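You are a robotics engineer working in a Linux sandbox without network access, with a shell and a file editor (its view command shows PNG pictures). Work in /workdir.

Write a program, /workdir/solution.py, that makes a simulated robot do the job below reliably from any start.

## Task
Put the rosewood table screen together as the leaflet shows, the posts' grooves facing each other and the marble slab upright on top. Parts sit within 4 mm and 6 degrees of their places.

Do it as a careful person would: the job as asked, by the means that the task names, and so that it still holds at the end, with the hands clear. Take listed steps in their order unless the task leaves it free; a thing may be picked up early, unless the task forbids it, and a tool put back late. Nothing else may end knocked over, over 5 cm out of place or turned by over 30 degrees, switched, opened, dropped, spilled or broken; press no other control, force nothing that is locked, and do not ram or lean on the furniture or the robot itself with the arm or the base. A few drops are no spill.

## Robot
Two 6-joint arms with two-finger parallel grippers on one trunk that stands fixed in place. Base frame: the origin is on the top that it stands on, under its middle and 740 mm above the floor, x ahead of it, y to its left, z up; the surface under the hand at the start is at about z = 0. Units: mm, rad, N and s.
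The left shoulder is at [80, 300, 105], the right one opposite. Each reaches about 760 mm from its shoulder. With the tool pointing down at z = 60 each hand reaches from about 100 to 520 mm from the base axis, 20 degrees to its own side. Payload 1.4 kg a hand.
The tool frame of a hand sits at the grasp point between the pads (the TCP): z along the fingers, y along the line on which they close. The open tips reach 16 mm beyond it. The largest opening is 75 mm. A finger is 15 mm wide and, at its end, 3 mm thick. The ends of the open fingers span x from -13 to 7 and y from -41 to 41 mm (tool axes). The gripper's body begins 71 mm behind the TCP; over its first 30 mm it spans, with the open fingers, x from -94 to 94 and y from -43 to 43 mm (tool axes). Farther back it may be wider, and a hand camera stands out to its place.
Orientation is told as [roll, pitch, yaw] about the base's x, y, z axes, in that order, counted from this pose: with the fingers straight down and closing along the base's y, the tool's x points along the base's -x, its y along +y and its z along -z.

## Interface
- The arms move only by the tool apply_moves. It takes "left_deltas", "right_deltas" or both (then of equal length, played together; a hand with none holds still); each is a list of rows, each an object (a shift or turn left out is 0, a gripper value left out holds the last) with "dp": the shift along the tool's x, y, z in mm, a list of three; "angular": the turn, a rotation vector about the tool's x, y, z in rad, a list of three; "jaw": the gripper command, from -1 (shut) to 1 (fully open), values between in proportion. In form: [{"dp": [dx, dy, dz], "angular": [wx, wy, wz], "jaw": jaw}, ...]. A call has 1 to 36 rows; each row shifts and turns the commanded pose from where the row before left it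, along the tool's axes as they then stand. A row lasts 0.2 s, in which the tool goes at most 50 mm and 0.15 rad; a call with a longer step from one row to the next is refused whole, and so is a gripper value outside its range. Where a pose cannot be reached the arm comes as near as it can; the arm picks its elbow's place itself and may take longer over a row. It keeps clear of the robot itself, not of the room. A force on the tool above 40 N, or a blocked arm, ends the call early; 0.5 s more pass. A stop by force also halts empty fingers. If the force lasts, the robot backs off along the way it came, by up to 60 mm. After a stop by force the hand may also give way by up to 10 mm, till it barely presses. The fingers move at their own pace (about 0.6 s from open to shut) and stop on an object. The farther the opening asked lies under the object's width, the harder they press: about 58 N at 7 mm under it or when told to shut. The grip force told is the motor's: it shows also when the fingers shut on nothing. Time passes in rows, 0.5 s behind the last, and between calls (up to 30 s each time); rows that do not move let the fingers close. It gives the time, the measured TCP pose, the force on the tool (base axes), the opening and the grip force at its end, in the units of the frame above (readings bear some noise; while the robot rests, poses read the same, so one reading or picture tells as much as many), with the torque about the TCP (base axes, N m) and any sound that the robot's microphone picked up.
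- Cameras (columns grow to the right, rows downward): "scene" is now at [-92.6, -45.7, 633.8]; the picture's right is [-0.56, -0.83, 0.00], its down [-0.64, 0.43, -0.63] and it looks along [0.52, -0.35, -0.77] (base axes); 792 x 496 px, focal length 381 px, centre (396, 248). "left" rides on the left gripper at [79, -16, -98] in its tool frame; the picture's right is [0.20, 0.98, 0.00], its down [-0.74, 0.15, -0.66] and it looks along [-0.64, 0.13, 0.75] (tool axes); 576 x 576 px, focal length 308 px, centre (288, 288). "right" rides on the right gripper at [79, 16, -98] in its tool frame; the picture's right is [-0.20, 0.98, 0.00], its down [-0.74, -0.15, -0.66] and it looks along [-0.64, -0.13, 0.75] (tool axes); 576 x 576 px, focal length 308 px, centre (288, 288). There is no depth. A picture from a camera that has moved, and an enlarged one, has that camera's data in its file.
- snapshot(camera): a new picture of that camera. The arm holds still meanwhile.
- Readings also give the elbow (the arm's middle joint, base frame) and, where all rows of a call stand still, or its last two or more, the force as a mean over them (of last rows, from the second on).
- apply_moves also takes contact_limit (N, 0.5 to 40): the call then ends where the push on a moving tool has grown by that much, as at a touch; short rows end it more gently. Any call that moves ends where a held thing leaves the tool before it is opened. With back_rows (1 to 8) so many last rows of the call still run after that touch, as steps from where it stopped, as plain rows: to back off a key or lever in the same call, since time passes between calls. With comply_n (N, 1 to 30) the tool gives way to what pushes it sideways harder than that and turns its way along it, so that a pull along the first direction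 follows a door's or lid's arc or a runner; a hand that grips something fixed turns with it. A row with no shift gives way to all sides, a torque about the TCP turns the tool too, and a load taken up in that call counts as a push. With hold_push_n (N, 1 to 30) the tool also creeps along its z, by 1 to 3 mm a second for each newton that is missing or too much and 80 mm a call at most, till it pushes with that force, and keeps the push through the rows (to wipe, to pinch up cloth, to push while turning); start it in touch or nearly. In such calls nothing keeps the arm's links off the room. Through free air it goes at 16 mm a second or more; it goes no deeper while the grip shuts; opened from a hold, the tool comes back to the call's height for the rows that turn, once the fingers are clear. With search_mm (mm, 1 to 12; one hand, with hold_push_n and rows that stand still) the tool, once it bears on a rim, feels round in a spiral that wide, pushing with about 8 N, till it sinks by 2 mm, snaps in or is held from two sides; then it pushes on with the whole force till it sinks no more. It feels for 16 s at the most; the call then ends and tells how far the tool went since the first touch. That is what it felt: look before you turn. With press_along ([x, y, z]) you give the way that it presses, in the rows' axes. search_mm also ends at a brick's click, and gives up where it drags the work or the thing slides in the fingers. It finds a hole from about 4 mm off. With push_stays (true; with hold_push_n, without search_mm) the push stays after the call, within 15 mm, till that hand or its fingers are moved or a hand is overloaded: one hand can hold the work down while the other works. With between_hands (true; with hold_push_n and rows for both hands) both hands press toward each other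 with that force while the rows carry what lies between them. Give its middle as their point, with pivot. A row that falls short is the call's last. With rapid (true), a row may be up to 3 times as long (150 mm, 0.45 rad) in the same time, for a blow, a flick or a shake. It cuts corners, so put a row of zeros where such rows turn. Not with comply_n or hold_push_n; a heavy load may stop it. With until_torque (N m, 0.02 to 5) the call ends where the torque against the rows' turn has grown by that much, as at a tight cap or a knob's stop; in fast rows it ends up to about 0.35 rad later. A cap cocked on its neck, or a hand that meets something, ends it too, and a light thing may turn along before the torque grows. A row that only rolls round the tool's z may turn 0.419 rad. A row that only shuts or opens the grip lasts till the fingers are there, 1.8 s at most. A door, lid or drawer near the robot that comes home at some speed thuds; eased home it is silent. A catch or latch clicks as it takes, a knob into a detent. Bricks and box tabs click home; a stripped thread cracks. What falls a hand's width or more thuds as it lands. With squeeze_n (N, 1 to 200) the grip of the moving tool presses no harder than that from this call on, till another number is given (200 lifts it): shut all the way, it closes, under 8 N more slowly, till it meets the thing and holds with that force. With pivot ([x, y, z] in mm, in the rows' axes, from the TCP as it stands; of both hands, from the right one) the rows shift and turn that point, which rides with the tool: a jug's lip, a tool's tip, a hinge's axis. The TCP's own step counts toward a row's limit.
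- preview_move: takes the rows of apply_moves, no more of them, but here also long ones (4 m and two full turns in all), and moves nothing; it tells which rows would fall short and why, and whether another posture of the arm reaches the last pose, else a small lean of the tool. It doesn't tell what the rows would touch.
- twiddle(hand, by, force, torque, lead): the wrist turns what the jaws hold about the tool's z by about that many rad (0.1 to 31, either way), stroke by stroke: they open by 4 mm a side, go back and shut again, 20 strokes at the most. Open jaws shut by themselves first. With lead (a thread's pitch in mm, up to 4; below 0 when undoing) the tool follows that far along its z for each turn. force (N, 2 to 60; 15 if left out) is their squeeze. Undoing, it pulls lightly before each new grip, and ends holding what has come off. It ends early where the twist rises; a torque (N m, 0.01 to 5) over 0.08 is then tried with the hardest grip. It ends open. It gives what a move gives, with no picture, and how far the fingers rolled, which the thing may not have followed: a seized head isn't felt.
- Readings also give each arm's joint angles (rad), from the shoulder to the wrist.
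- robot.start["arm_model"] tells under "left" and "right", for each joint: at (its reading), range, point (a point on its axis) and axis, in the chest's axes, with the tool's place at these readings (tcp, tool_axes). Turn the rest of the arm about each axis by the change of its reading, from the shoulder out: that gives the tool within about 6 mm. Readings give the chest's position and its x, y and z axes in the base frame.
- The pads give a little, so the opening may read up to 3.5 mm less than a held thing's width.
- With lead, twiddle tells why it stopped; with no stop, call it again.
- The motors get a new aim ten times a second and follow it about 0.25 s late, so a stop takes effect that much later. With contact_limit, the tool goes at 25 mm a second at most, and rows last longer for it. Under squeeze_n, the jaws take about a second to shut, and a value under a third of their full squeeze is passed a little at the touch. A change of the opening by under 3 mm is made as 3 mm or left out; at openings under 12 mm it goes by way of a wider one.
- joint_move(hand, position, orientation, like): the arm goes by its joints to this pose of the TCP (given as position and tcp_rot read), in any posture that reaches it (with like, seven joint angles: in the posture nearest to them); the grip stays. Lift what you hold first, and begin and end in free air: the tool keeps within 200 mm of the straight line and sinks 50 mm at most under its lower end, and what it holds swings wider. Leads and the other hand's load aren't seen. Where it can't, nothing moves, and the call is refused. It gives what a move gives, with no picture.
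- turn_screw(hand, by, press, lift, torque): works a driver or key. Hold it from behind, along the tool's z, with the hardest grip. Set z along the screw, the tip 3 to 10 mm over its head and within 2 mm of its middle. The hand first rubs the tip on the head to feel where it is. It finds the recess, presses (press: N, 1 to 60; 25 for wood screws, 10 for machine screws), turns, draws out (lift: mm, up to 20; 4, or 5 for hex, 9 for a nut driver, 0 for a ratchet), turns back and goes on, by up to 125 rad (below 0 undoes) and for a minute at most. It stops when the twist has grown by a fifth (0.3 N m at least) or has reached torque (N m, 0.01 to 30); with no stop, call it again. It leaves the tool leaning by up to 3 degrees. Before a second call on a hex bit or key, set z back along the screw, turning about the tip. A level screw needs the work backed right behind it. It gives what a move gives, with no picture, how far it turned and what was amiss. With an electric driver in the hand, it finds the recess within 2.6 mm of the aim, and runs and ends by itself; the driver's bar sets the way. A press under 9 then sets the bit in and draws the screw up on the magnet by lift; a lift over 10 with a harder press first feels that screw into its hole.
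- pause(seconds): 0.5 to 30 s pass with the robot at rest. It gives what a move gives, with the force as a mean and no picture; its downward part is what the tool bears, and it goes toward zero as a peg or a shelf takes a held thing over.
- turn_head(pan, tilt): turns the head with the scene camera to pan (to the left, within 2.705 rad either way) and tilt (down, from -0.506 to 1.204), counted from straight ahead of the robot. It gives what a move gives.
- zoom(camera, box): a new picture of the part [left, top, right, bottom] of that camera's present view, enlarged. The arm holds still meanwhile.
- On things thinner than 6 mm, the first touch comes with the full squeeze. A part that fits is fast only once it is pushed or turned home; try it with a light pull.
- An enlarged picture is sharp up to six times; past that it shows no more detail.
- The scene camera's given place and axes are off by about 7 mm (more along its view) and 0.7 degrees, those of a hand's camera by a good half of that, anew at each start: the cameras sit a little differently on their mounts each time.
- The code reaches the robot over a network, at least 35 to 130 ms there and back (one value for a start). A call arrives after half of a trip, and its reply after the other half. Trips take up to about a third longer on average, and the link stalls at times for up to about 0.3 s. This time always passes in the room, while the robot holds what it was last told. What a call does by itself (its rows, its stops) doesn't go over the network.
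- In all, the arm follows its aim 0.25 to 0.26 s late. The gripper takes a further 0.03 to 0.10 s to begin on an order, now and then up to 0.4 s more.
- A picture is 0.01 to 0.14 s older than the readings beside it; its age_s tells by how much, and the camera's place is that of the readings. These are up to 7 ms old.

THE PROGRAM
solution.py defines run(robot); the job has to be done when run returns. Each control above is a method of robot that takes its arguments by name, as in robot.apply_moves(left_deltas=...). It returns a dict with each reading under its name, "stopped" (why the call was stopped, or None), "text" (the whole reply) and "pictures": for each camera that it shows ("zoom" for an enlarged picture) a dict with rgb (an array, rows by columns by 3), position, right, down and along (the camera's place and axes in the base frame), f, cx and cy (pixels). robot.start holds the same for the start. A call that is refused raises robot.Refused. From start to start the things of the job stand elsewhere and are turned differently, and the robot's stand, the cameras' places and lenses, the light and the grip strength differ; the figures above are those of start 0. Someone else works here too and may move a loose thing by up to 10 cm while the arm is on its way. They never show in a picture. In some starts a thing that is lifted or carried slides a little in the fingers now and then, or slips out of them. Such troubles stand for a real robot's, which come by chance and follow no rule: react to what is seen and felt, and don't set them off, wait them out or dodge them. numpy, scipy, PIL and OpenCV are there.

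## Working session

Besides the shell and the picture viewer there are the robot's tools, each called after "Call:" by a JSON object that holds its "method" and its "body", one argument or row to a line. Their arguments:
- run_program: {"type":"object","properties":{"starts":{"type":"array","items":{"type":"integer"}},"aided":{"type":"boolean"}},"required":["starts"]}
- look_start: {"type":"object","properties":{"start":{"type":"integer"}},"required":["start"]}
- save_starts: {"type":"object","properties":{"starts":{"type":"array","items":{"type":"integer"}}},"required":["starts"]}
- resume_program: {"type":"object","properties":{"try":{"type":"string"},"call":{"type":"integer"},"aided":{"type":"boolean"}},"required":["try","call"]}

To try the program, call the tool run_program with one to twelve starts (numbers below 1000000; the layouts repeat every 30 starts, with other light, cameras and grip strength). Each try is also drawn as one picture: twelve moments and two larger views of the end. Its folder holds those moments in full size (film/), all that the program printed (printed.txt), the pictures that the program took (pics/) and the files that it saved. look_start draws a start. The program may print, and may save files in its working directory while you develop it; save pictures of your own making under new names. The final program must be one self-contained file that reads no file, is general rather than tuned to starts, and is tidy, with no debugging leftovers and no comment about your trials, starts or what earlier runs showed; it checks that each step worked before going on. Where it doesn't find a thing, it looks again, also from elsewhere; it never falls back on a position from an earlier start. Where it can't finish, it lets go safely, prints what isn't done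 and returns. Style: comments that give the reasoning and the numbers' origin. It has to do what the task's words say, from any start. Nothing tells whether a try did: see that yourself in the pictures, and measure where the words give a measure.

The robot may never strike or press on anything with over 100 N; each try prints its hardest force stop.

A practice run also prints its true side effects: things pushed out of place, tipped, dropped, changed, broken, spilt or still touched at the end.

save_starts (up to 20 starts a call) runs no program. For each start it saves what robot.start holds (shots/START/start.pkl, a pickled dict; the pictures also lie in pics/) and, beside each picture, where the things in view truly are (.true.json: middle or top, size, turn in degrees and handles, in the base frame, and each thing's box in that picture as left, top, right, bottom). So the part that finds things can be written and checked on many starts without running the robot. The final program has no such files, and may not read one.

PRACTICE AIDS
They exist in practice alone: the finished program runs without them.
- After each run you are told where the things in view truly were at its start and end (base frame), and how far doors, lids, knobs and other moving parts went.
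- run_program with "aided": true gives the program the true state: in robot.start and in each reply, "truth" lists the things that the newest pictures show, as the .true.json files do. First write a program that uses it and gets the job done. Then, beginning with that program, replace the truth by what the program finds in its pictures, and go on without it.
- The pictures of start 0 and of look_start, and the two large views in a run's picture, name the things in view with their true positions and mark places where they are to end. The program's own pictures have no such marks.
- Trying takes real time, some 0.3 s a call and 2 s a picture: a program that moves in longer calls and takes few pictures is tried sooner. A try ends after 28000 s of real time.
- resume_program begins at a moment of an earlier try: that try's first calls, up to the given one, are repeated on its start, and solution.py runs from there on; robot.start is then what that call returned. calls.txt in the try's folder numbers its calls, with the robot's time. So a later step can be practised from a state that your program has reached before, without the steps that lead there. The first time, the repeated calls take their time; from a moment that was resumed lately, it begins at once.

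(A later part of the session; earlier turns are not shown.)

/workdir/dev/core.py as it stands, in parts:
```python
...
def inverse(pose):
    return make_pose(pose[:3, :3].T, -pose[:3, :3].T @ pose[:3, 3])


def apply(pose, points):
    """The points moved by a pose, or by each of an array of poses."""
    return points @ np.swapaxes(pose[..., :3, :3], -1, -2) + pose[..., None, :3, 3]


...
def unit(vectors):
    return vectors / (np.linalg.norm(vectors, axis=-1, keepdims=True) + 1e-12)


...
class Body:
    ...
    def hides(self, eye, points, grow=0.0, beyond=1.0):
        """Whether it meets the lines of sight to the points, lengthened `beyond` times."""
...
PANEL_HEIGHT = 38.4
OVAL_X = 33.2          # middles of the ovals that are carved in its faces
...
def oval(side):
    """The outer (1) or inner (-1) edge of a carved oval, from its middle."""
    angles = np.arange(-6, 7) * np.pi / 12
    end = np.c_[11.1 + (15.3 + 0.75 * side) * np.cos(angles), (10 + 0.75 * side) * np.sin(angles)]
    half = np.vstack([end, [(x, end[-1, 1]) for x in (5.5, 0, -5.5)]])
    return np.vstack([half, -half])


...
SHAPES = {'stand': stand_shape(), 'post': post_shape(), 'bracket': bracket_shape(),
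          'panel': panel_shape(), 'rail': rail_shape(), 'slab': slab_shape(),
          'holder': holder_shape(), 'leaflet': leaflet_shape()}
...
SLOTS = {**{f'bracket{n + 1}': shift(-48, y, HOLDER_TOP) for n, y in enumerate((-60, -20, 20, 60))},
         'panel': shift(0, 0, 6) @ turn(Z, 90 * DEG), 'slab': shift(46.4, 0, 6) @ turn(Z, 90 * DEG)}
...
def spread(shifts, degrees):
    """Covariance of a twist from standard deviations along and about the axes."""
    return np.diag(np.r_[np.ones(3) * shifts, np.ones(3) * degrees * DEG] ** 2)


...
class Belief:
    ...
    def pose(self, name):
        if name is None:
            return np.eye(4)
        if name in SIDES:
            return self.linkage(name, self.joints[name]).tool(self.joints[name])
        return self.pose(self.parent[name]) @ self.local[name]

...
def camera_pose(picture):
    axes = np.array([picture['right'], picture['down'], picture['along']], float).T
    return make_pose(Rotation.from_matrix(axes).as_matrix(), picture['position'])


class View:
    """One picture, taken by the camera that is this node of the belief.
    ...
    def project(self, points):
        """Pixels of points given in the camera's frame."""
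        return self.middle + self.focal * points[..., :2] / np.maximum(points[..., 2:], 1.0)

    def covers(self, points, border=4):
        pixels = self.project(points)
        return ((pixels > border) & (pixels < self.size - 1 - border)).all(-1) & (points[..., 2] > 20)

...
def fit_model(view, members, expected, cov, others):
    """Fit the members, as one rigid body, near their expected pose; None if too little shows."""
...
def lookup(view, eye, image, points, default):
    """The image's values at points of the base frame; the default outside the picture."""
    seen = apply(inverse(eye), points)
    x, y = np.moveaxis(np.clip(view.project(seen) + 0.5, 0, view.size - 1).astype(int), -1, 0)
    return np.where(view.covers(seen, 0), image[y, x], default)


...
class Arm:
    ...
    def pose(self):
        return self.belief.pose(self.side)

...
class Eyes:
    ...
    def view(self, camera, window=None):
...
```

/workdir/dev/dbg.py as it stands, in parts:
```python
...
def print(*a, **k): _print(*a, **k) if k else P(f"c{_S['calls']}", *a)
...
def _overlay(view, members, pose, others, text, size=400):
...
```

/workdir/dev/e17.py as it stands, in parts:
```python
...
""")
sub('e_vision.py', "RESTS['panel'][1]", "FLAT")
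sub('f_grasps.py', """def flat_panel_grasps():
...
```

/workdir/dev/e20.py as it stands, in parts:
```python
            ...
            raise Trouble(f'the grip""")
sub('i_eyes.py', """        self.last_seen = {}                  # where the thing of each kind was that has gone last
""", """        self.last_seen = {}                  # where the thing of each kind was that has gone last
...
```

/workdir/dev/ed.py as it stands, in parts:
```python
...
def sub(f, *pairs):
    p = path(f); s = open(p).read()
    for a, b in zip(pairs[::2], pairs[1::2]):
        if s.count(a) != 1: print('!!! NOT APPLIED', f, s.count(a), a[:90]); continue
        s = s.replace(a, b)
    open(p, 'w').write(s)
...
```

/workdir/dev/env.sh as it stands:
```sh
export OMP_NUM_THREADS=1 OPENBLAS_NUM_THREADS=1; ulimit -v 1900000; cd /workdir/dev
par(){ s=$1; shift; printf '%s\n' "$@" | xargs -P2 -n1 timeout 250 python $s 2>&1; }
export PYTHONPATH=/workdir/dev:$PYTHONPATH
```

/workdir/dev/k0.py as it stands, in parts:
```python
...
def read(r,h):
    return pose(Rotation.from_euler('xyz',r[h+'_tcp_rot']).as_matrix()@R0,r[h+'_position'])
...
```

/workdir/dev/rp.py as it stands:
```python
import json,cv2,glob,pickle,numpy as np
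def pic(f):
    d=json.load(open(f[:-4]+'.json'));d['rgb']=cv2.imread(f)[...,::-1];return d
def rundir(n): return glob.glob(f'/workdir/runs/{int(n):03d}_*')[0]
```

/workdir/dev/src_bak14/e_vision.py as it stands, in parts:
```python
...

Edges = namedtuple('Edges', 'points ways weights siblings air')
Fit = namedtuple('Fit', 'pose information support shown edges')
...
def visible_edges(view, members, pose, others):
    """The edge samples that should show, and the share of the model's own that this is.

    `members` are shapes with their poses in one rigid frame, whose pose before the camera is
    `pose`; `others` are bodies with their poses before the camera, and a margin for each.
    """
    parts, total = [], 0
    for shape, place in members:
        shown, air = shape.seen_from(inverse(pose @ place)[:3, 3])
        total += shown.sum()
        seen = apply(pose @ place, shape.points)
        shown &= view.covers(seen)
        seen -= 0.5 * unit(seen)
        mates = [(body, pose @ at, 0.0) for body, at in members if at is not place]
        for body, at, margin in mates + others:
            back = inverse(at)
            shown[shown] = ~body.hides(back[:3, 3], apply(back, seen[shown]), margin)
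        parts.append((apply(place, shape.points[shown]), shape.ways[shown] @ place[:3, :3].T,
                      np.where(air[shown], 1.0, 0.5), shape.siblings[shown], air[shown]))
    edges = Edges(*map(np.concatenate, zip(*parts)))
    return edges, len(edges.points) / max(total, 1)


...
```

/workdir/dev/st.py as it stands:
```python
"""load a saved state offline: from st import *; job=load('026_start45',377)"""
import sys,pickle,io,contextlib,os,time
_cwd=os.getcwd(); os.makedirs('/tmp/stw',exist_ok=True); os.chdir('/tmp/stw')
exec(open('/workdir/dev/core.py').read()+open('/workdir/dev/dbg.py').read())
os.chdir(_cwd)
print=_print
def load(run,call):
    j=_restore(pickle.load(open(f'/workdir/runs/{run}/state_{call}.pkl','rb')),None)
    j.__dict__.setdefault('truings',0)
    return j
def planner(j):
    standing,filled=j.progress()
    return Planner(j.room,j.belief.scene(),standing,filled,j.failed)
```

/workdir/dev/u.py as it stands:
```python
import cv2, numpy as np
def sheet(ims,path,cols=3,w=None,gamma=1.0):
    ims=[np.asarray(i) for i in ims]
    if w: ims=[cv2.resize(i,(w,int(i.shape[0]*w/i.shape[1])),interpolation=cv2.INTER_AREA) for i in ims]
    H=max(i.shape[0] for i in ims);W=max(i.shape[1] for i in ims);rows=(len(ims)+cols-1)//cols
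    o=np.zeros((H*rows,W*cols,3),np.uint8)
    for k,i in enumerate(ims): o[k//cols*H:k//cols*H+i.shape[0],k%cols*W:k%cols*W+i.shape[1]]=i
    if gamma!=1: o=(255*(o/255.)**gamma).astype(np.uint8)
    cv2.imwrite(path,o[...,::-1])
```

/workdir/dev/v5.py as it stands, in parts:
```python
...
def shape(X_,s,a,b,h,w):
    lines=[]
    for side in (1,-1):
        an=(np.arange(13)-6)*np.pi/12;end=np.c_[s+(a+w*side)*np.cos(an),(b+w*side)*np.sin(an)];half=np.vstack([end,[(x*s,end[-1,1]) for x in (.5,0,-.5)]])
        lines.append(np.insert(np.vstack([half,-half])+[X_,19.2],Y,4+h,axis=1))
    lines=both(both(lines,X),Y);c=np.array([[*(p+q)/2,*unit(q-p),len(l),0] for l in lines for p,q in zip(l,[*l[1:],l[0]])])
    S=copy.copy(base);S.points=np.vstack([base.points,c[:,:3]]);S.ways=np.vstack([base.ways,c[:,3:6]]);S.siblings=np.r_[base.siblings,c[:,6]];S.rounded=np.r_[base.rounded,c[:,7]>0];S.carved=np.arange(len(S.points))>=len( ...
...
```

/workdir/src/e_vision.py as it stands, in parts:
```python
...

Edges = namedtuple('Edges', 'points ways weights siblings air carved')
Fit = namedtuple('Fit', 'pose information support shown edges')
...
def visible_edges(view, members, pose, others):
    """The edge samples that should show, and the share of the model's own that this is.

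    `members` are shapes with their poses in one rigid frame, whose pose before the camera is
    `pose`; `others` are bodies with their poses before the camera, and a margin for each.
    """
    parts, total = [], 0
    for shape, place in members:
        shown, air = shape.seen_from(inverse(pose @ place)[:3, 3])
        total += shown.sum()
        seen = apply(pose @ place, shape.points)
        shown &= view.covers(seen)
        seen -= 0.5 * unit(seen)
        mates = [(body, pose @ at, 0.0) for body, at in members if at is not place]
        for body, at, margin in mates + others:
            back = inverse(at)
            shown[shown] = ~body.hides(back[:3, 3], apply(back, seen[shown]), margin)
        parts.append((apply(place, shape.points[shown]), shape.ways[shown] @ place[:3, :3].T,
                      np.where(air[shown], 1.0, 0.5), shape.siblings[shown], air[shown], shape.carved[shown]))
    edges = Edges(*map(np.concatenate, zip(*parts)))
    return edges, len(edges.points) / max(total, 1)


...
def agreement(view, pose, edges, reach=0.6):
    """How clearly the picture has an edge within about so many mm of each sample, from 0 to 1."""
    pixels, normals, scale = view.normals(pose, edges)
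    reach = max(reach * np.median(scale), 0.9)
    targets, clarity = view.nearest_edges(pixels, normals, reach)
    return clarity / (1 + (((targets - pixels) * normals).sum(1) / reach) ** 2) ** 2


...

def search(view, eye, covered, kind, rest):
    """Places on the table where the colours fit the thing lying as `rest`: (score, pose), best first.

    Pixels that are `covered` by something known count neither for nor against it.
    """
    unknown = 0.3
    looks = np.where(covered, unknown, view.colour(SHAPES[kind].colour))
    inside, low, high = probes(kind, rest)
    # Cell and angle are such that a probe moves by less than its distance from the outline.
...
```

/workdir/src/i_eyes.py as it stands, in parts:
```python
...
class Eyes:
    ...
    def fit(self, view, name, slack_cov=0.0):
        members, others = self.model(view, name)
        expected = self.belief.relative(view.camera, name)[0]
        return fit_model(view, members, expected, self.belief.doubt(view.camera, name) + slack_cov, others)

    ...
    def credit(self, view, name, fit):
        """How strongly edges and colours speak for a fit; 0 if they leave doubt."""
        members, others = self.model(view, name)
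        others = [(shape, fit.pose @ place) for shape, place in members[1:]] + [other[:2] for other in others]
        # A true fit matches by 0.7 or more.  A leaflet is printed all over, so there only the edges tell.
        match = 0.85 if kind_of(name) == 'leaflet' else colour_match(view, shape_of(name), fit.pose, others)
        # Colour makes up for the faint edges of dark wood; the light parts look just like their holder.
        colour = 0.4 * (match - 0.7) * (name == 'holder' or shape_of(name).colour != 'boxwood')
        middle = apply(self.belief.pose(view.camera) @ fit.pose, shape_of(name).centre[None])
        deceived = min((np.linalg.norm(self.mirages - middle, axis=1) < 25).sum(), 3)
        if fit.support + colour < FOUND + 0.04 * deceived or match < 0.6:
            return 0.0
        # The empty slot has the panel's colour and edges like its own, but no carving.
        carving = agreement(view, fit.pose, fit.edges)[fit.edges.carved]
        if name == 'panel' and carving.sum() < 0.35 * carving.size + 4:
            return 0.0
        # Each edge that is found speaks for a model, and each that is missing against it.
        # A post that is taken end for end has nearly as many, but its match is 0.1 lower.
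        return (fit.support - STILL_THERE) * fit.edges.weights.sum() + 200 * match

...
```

```bash
cd /workdir/dev; . ./env.sh; ls ../runs/072_start195/pics | grep png | awk -F_ '$1>560' | tr '\n' ' '; echo; ls ../runs/053_start155/pics | grep png | awk -F_ '$1>380 && $1<410' | tr '\n' ' '; python - <<'EOF'
import re
s=open('cv1.py').read()
s=s.replace("    r,px=","    if f is None: print(run,c,'nofit'); continue\n    r,px=")
open('cv1.py','w').write(s)
EOF
python cv1.py
```

```text
1015_zoom.png 1019_scene.png 1020_zoom.png 1021_zoom.png 1022_zoom.png 1025_left.png 1026_zoom.png 1029_zoom.png 1034_zoom.png 1036_zoom.png 1043_zoom.png 1044_zoom.png 1048_zoom.png 1050_zoom.png 1052_zoom.png 1053_zoom.png 1068_zoom.png 1071_zoom.png 1072_zoom.png 1075_left.png 1076_zoom.png 1079_zoom.png 1083_right.png 1085_right.png 1094_zoom.png 1095_zoom.png 1099_right.png 1100_zoom.png 1102_right.png 1103_zoom.png 1107_scene.png 1108_zoom.png 1111_zoom.png 1112_zoom.png 1115_right.png 1116_zoom.png 1130_right.png 1131_zoom.png 1135_scene.png 1136_zoom.png 1138_scene.png 1139_zoom.png 1142_left.png 1143_zoom.png 1146_zoom.png 562_zoom.png 569_zoom.png 573_zoom.png 575_zoom.png 580_zoom.png 581_zoom.png 590_zoom.png 595_right.png 598_right.png 608_zoom.png 609_zoom.png 610_zoom.png 612_scene.png 614_scene.png 616_scene.png 617_zoom.png 618_zoom.png 619_zoom.png 620_zoom.png 621_zoom.png 622_zoom.png 623_zoom.png 624_zoom.png 625_zoom.png 629_right.png 630_zoom.png 631_zoom.png 632_zoom.png 633_zoom.png 634_zoom.png 635_zoom.png 640_left.png 641_zoom.png 642_zoom.png 643_zoom.png 644_zoom.png 645_zoom.png 650_right.png 651_zoom.png 652_zoom.png 653_zoom.png 658_right.png 659_zoom.png 660_zoom.png 661_zoom.png 662_zoom.png 663_zoom.png 664_zoom.png 668_right.png 669_zoom.png 670_zoom.png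 671_zoom.png 672_zoom.png 673_zoom.png 674_zoom.png 677_right.png 678_zoom.png 679_zoom.png 680_zoom.png 683_right.png 684_zoom.png 685_zoom.png 686_zoom.png 689_zoom.png 690_zoom.png 691_zoom.png 693_scene.png 695_scene.png 697_scene.png 698_zoom.png 699_zoom.png 700_zoom.png 701_zoom.png 702_zoom.png 703_zoom.png 704_zoom.png 705_zoom.png 706_zoom.png 710_right.png 711_zoom.png 712_zoom.png 713_zoom.png 714_zoom.png 715_zoom.png 716_zoom.png 719_right.png 720_zoom.png 721_right.png 722_zoom.png 723_zoom.png 724_zoom.png 725_zoom.png 728_right.png 729_zoom.png 730_zoom.png 731_zoom.png 732_zoom.png 733_zoom.png 734_zoom.png 740_right.png 741_zoom.png 742_zoom.png 743_zoom.png 744_zoom.png 745_zoom.png 746_zoom.png 751_right.png 752_zoom.png 753_zoom.png 754_zoom.png 755_zoom.png 756_zoom.png 757_zoom.png 762_left.png 763_zoom.png 764_zoom.png 765_zoom.png 766_zoom.png 767_zoom.png 768_zoom.png 773_right.png 774_zoom.png 775_zoom.png 776_zoom.png 777_zoom.png 780_zoom.png 781_zoom.png 783_scene.png 785_scene.png 786_zoom.png 788_scene.png 789_zoom.png 790_zoom.png 791_zoom.png 792_zoom.png 793_zoom.png 794_zoom.png 795_zoom.png 796_zoom.png 797_zoom.png 800_right.png 801_zoom.png 802_zoom.png 803_zoom.png 804_zoom.png 805_zoom.png 806_zoom.png 809_right.png 810_zoom.png 811_zoom.png 812_zoom.png 813_zoom.png 814_zoom.png 815_zoom.png 818_right.png 819_zoom.png 820_zoom.png 821_zoom.png 825_right.png 826_zoom.png 827_zoom.png 828_zoom.png 831_right.png 832_zoom.png 833_zoom.png 834_zoom.png 835_zoom.png 836_zoom.png 837_zoom.png 842_left.png 843_zoom.png 844_zoom.png 845_zoom.png 851_right.png 852_zoom.png 853_zoom.png 854_zoom.png 855_zoom.png 856_zoom.png 857_zoom.png 860_zoom.png 861_zoom.png 862_zoom.png 864_scene.png 866_scene.png 868_scene.png 869_zoom.png 870_zoom.png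 871_zoom.png 872_zoom.png 873_zoom.png 874_zoom.png 875_zoom.png 876_zoom.png 877_zoom.png 881_right.png 882_zoom.png 883_zoom.png 884_zoom.png 885_zoom.png 886_zoom.png 887_zoom.png 890_right.png 891_zoom.png 892_zoom.png 893_zoom.png 898_right.png 899_zoom.png 900_zoom.png 901_zoom.png 902_zoom.png 903_zoom.png 904_zoom.png 910_right.png 911_zoom.png 912_zoom.png 913_zoom.png 914_zoom.png 915_zoom.png 916_zoom.png 919_right.png 920_right.png 921_zoom.png 922_zoom.png 923_zoom.png 924_zoom.png 925_zoom.png 931_left.png 932_zoom.png 933_zoom.png 934_zoom.png 939_right.png 940_zoom.png 941_zoom.png 942_zoom.png 943_zoom.png 944_zoom.png 945_zoom.png 948_zoom.png 949_zoom.png 951_scene.png 953_scene.png 954_zoom.png 956_scene.png 957_zoom.png 958_zoom.png 959_zoom.png 960_zoom.png 961_zoom.png 962_zoom.png 963_zoom.png 964_zoom.png 965_zoom.png 969_right.png 970_zoom.png 977_zoom.png 979_right.png 985_zoom.png 986_zoom.png 990_zoom.png 992_zoom.png 996_scene.png 997_zoom.png 998_zoom.png 
381_zoom.png 386_zoom.png 387_zoom.png 396_zoom.png 404_right.png 406_right.png 052_start152 479 no pic
053_start154 481 0 holder 0.64 support 0.66 n 32 dark<.85 10 <.9 11 med 1.02
053_start155 392 no pic
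053_start156 463 0 holder 0.76 support 0.66 n 32 dark<.85 24 <.9 29 med 0.73
072_start195 576 no pic
072_start195 589 no pic
072_start195 600 no pic
072_start195 610 nofit
072_start195 669 nofit
072_start195 678 nofit
072_start195 687 no pic
072_start195 758 no pic
072_start195 767 nofit
072_start195 838 no pic
072_start195 847 no pic
072_start195 855 nofit
072_start195 887 nofit
```

View /tmp/a.png

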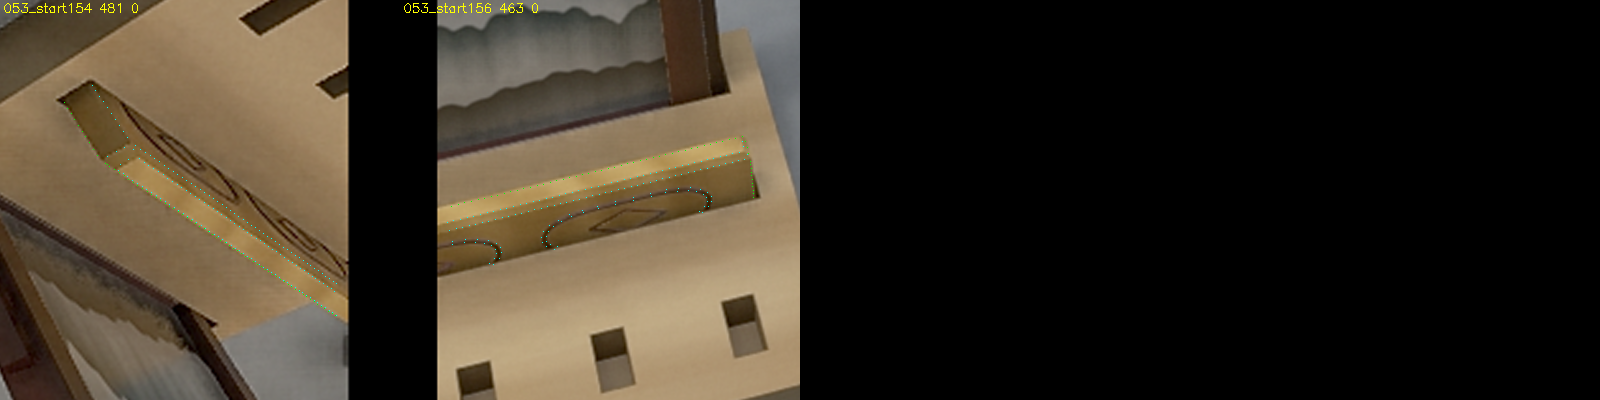

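```bash
cd /workdir/dev; . ./env.sh; sed -n '476,484p' ../runs/053_start154/calls.txt | cut -c1-150; sed -n '574,578p' ../runs/072_start195/calls.txt | cut -c1-150;  cat > cv1.py <<'EOF'
from st import *
from st import _overlay
from rp import pic
import glob,re
from u import sheet
def carving_score(view, pose, others):
    eye = inverse(pose)[:3, 3]
    lines = apply(pose, np.array([np.vstack([np.insert(oval(side) + [x, PANEL_HEIGHT / 2], Y, 4.1 * np.sign(eye[Y]), axis=1)
                                             for x in (-OVAL_X, OVAL_X)]) for side in (-5, -2, -1, 0, 1, 2, 5)]))
    shown = view.covers(lines).all(0)
    for body, at in others:
        shown &= ~body.hides(inverse(at)[:3, 3], apply(inverse(at), lines[3]))
    bright = lookup(view, np.eye(4), view.channels[..., 0], lines, 0)[:, shown]
    ratio = bright[1:-1].min(0) / bright[[0, -1]].min(0)
    return ratio, view.project(lines[3][shown])
ims=[]
for run,c,lo,hi,true in [('053_start154',481,500,700,0),('053_start155',392,400,600,0),('053_start156',463,480,680,0),('052_start152',479,490,700,0),('072_start195',576,600,960,1)]:
    sts=sorted(int(re.findall(r'state_(\d+)',f)[0]) for f in glob.glob(f'/workdir/runs/{run}/state_*.pkl'))
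    s=max([x for x in sts if x<c] or sts[:1])
    j=load(run,s); b=j.belief; e=j.eyes
    for fn in sorted(glob.glob(f'/workdir/runs/{run}/pics/*_zoom.png')):
        n=int(fn.split('/')[-1].split('_')[0])
        if not lo<=n<=hi: continue
        p=pic(fn); v=View('x camera',p,np.array([1,1,1.]))
        exp=inverse(camera_pose(p))@b.pose('holder')
        if v.covers(apply(exp@SLOTS['panel'],SHAPES['panel'].skin),0).mean()<0.7: continue
        mem=[(SHAPES['holder'],np.eye(4))]
        h=fit_model(v,mem,exp,spread(8,2),[])
        if h is None or h.support<0.4: hp=exp
        else: hp=h.pose
        oth=[(SHAPES['holder'],hp,1.0),(SHAPES['slab'],hp@SLOTS['slab'],1.0)]
        f=fit_model(v,[(SHAPES['panel'],np.eye(4))],hp@SLOTS['panel'],spread([3,3,5],np.array([10,4,3])),oth)
        if f is None or f.support<0.33: continue
        r,px=carving_score(v,f.pose,[o[:2] for o in oth])
        eye=inverse(f.pose)[:3,3]-[0,0,19]
        print(run,n,true,'support',round(f.support,2),'slant',round(np.degrees(np.arcsin(abs(unit(eye)[1])))),'n',len(r),'<.85',(r<0.85).sum(),'<.9',(r<.9).sum(),'med',np.median(r).round(2) if len(r) else None,flush=True)
        if not true: ims.append(_overlay(v,[(SHAPES['panel'],np.eye(4))],f.pose,oth,f'{run} {n} {true}'))
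sheet(ims[:12],'/tmp/a.png',cols=4)
EOF
python cv1.py
```

```text
476 742.8 s snapshot
477 744.6 s turn_head
478 744.7 s snapshot
479 745.0 s zoom
480 745.2 s zoom
481 745.5 s zoom
482 745.7 s zoom
483 745.9 s zoom
484 746.0 s zoom
574 944.0 s turn_head
575 944.0 s snapshot
576 944.1 s zoom
577 944.3 s zoom
578 944.4 s zoom
053_start154 511 0 support 0.75 slant 20 n 29 <.85 0 <.9 0 med 1.0
053_start154 522 0 support 0.66 slant 25 n 35 <.85 0 <.9 0 med 1.0
053_start154 523 0 support 0.6 slant 23 n 29 <.85 0 <.9 0 med 1.0
053_start154 626 0 support 0.74 slant 20 n 31 <.85 0 <.9 0 med 1.0
053_start155 421 0 support 0.75 slant 23 n 29 <.85 0 <.9 0 med 1.0
053_start155 428 0 support 0.47 slant 35 n 64 <.85 2 <.9 2 med 1.01
053_start155 430 0 support 0.78 slant 23 n 29 <.85 0 <.9 0 med 1.0
053_start155 431 0 support 0.73 slant 24 n 26 <.85 0 <.9 0 med 1.0
053_start155 484 0 support 0.46 slant 56 n 0 <.85 0 <.9 0 med None
053_start155 522 0 support 0.76 slant 24 n 29 <.85 0 <.9 0 med 1.0
053_start155 542 0 support 0.76 slant 24 n 30 <.85 0 <.9 0 med 1.0
053_start155 543 0 support 0.81 slant 24 n 26 <.85 0 <.9 0 med 0.99
053_start155 552 0 support 0.75 slant 24 n 26 <.85 0 <.9 0 med 0.99
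053_start156 498 0 support 0.78 slant 20 n 31 <.85 0 <.9 0 med 1.0
053_start156 505 0 support 0.76 slant 22 n 30 <.85 0 <.9 0 med 1.0
053_start156 507 0 support 0.78 slant 22 n 30 <.85 0 <.9 0 med 1.0
053_start156 595 0 support 0.48 slant 38 n 37 <.85 0 <.9 0 med 1.0
053_start156 615 0 support 0.82 slant 22 n 30 <.85 0 <.9 0 med 1.0
052_start152 543 0 support 0.6 slant 14 n 31 <.85 0 <.9 0 med 1.24
052_start152 550 0 support 0.59 slant 18 n 27 <.85 0 <.9 0 med 1.34
052_start152 552 0 support 0.58 slant 13 n 30 <.85 0 <.9 0 med 1.15
052_start152 555 0 support 0.59 slant 11 n 38 <.85 0 <.9 0 med 1.01
052_start152 663 0 support 0.6 slant 12 n 31 <.85 0 <.9 0 med 1.02
072_start195 608 1 support 0.68 slant 23 n 34 <.85 32 <.9 34 med 0.61
072_start195 617 1 support 0.73 slant 24 n 34 <.85 34 <.9 34 med 0.49
072_start195 619 1 support 0.72 slant 24 n 34 <.85 34 <.9 34 med 0.61
072_start195 630 1 support 0.6 slant 11 n 37 <.85 34 <.9 35 med 0.52
072_start195 632 1 support 0.61 slant 11 n 41 <.85 36 <.9 36 med 0.61
072_start195 641 1 support 0.69 slant 20 n 46 <.85 39 <.9 41 med 0.53
072_start195 643 1 support 0.71 slant 20 n 38 <.85 36 <.9 36 med 0.5
072_start195 651 1 support 0.66 slant 22 n 41 <.85 37 <.9 38 med 0.46
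072_start195 653 1 support 0.64 slant 22 n 40 <.85 37 <.9 37 med 0.57
072_start195 689 1 support 0.71 slant 24 n 34 <.85 34 <.9 34 med 0.62
072_start195 698 1 support 0.73 slant 24 n 34 <.85 34 <.9 34 med 0.47
072_start195 700 1 support 0.7 slant 23 n 35 <.85 35 <.9 35 med 0.61
072_start195 711 1 support 0.68 slant 20 n 38 <.85 1 <.9 2 med 1.07
072_start195 713 1 support 0.7 slant 21 n 38 <.85 0 <.9 0 med 1.13
072_start195 720 1 support 0.55 slant 9 n 57 <.85 42 <.9 43 med 0.67
072_start195 722 1 support 0.54 slant 9 n 40 <.85 31 <.9 36 med 0.65
072_start195 729 1 support 0.51 slant 10 n 50 <.85 0 <.9 2 med 1.01
072_start195 731 1 support 0.47 slant 2 n 50 <.85 15 <.9 17 med 0.99
072_start195 780 1 support 0.72 slant 24 n 34 <.85 34 <.9 34 med 0.62
072_start195 789 1 support 0.73 slant 24 n 34 <.85 34 <.9 34 med 0.49
072_start195 791 1 support 0.71 slant 24 n 35 <.85 35 <.9 35 med 0.61
072_start195 801 1 support 0.69 slant 3 n 39 <.85 2 <.9 3 med 1.02
072_start195 803 1 support 0.55 slant 1 n 38 <.85 3 <.9 10 med 0.99
072_start195 810 1 support 0.51 slant 1 n 38 <.85 0 <.9 6 med 0.97
072_start195 812 1 support 0.54 slant 1 n 39 <.85 4 <.9 10 med 0.98
072_start195 860 1 support 0.72 slant 24 n 34 <.85 32 <.9 32 med 0.62
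072_start195 869 1 support 0.72 slant 24 n 34 <.85 34 <.9 34 med 0.5
072_start195 871 1 support 0.71 slant 24 n 34 <.85 33 <.9 34 med 0.61
072_start195 882 1 support 0.62 slant 22 n 46 <.85 35 <.9 35 med 0.51
072_start195 884 1 support 0.68 slant 21 n 43 <.85 39 <.9 39 med 0.5
072_start195 891 1 support 0.71 slant 21 n 40 <.85 36 <.9 36 med 0.51
072_start195 893 1 support 0.7 slant 21 n 40 <.85 36 <.9 36 med 0.52
072_start195 899 1 support 0.56 slant 0 n 41 <.85 1 <.9 1 med 1.0
072_start195 901 1 support 0.54 slant 0 n 42 <.85 2 <.9 4 med 0.99
072_start195 948 1 support 0.72 slant 24 n 34 <.85 33 <.9 34 med 0.61
072_start195 957 1 support 0.74 slant 25 n 34 <.85 34 <.9 34 med 0.49
072_start195 959 1 support 0.71 slant 24 n 34 <.85 33 <.9 34 med 0.6
```

```bash
cd /workdir/dev; . ./env.sh; cat ed.py; python - <<'EOF'
from ed import *
sub('e_vision.py', "'points ways weights siblings air carved'", "'points ways weights siblings air'")
sub('e_vision.py', "shape.siblings[shown], air[shown], shape.carved[shown]))", "shape.siblings[shown], air[shown]))")
sub('e_vision.py', '''def search(view, eye, covered, kind, rest):''', '''def carving_shows(view, pose, others):
    """Whether the panel's ovals show as thin dark lines, as they do from a slant of 10 degrees on."""
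    face = 4.1 * np.sign(inverse(pose)[Y, 3])
    lines = apply(pose, np.array([[np.insert(point + [x, PANEL_HEIGHT / 2], Y, face) for x in (-OVAL_X, OVAL_X)
                                   for point in oval(side)] for side in (-5, -2, -1, 0, 1, 2, 5)]))
    shown = view.covers(lines).all(0)
    for body, at in others:
        shown &= ~body.hides(inverse(at)[:3, 3], apply(inverse(at), lines[3]))
    bright = lookup(view, np.eye(4), view.channels[..., 0], lines, 0)[:, shown]
    # The line has some 0.6 of the brightness on either side of it.
    return (bright[1:-1].min(0) < 0.85 * bright[[0, -1]].min(0)).sum() > 0.35 * shown.sum() + 4


def search(view, eye, covered, kind, rest):''')
sub('i_eyes.py', '''        carving = agreement(view, fit.pose, fit.edges)[fit.edges.carved]
        if name == 'panel' and carving.sum() < 0.35 * carving.size + 4:
''', '''        if name == 'panel' and not carving_shows(view, fit.pose, others):
''')
EOF
grep -n "carved" ../src/*.py; awk 'length>120{print FILENAME": "FNR}' ../src/*.py; cat build.py
```

```text
def path(f): return f if '/' in f else '/workdir/src/' + f + ('' if f.endswith('.py') else '.py')
def sub(f, *pairs):
    p = path(f); s = open(p).read()
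    for a, b in zip(pairs[::2], pairs[1::2]):
        if s.count(a) != 1: print('!!! NOT APPLIED', f, s.count(a), a[:90]); continue
        s = s.replace(a, b)
    open(p, 'w').write(s)
def between(f, start, end, new):
    p = path(f); s = open(p).read(); a = s.index(start); b = s.index(end, a) if end else len(s)
    open(p, 'w').write(s[:a] + new + s[b:])
../src/a_geometry.py:216:        carved = [[*(a + b) / 2, *unit(b - a), len(line), 0]
../src/a_geometry.py:218:        self.carved = np.arange(len(samples) + len(carved)) >= len(samples)
../src/a_geometry.py:219:        samples = np.array([*samples, *carved])
../src/a_geometry.py:228:        # The two edges of a carved line run together on a face that is seen at under 30 degrees.
../src/a_geometry.py:229:        shown[self.carved] &= ~self.holds((self.points - 3 * sight)[self.carved], 1.5)
../src/b_parts.py:12:OVAL_X = 33.2          # middles of the ovals that are carved in its faces
../src/b_parts.py:41:    carved = [(-16.5, 0), (-17.5, 7), (-13.5, 14.5), (-5.8, 20.5), (-5.5, 31), (-2, 40), (6, 45),
../src/b_parts.py:44:              for low, high in zip(carved, carved[1:])]
../src/b_parts.py:49:    """The outer (1) or inner (-1) edge of a carved oval, from its middle."""
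../src/e_vision.py:325:def carved_faces(view):
../src/i_eyes.py:313:                 for pose in carved_faces(view)]
import glob,sys,base64,zlib
src=''.join(open(f).read() for f in sorted(glob.glob('/workdir/src/[a-z]_*.py'))).rstrip()+'\n'
open('/workdir/dev/core.py','w').write(src)
if len(sys.argv)>1:
    extra=''
    for f in sys.argv[1:]:
        if f.endswith('.py'): extra+='\n'+open('/workdir/dev/'+f).read()
        elif f.endswith('.pkl'): extra+='\nSTATE=%r\n'%base64.b64encode(zlib.compress(open(f,'rb').read())).decode()
        elif '=' in f: extra+='\nOPT.update(%s)\n'%f
    open('/workdir/solution.py','w').write(src+extra)
```

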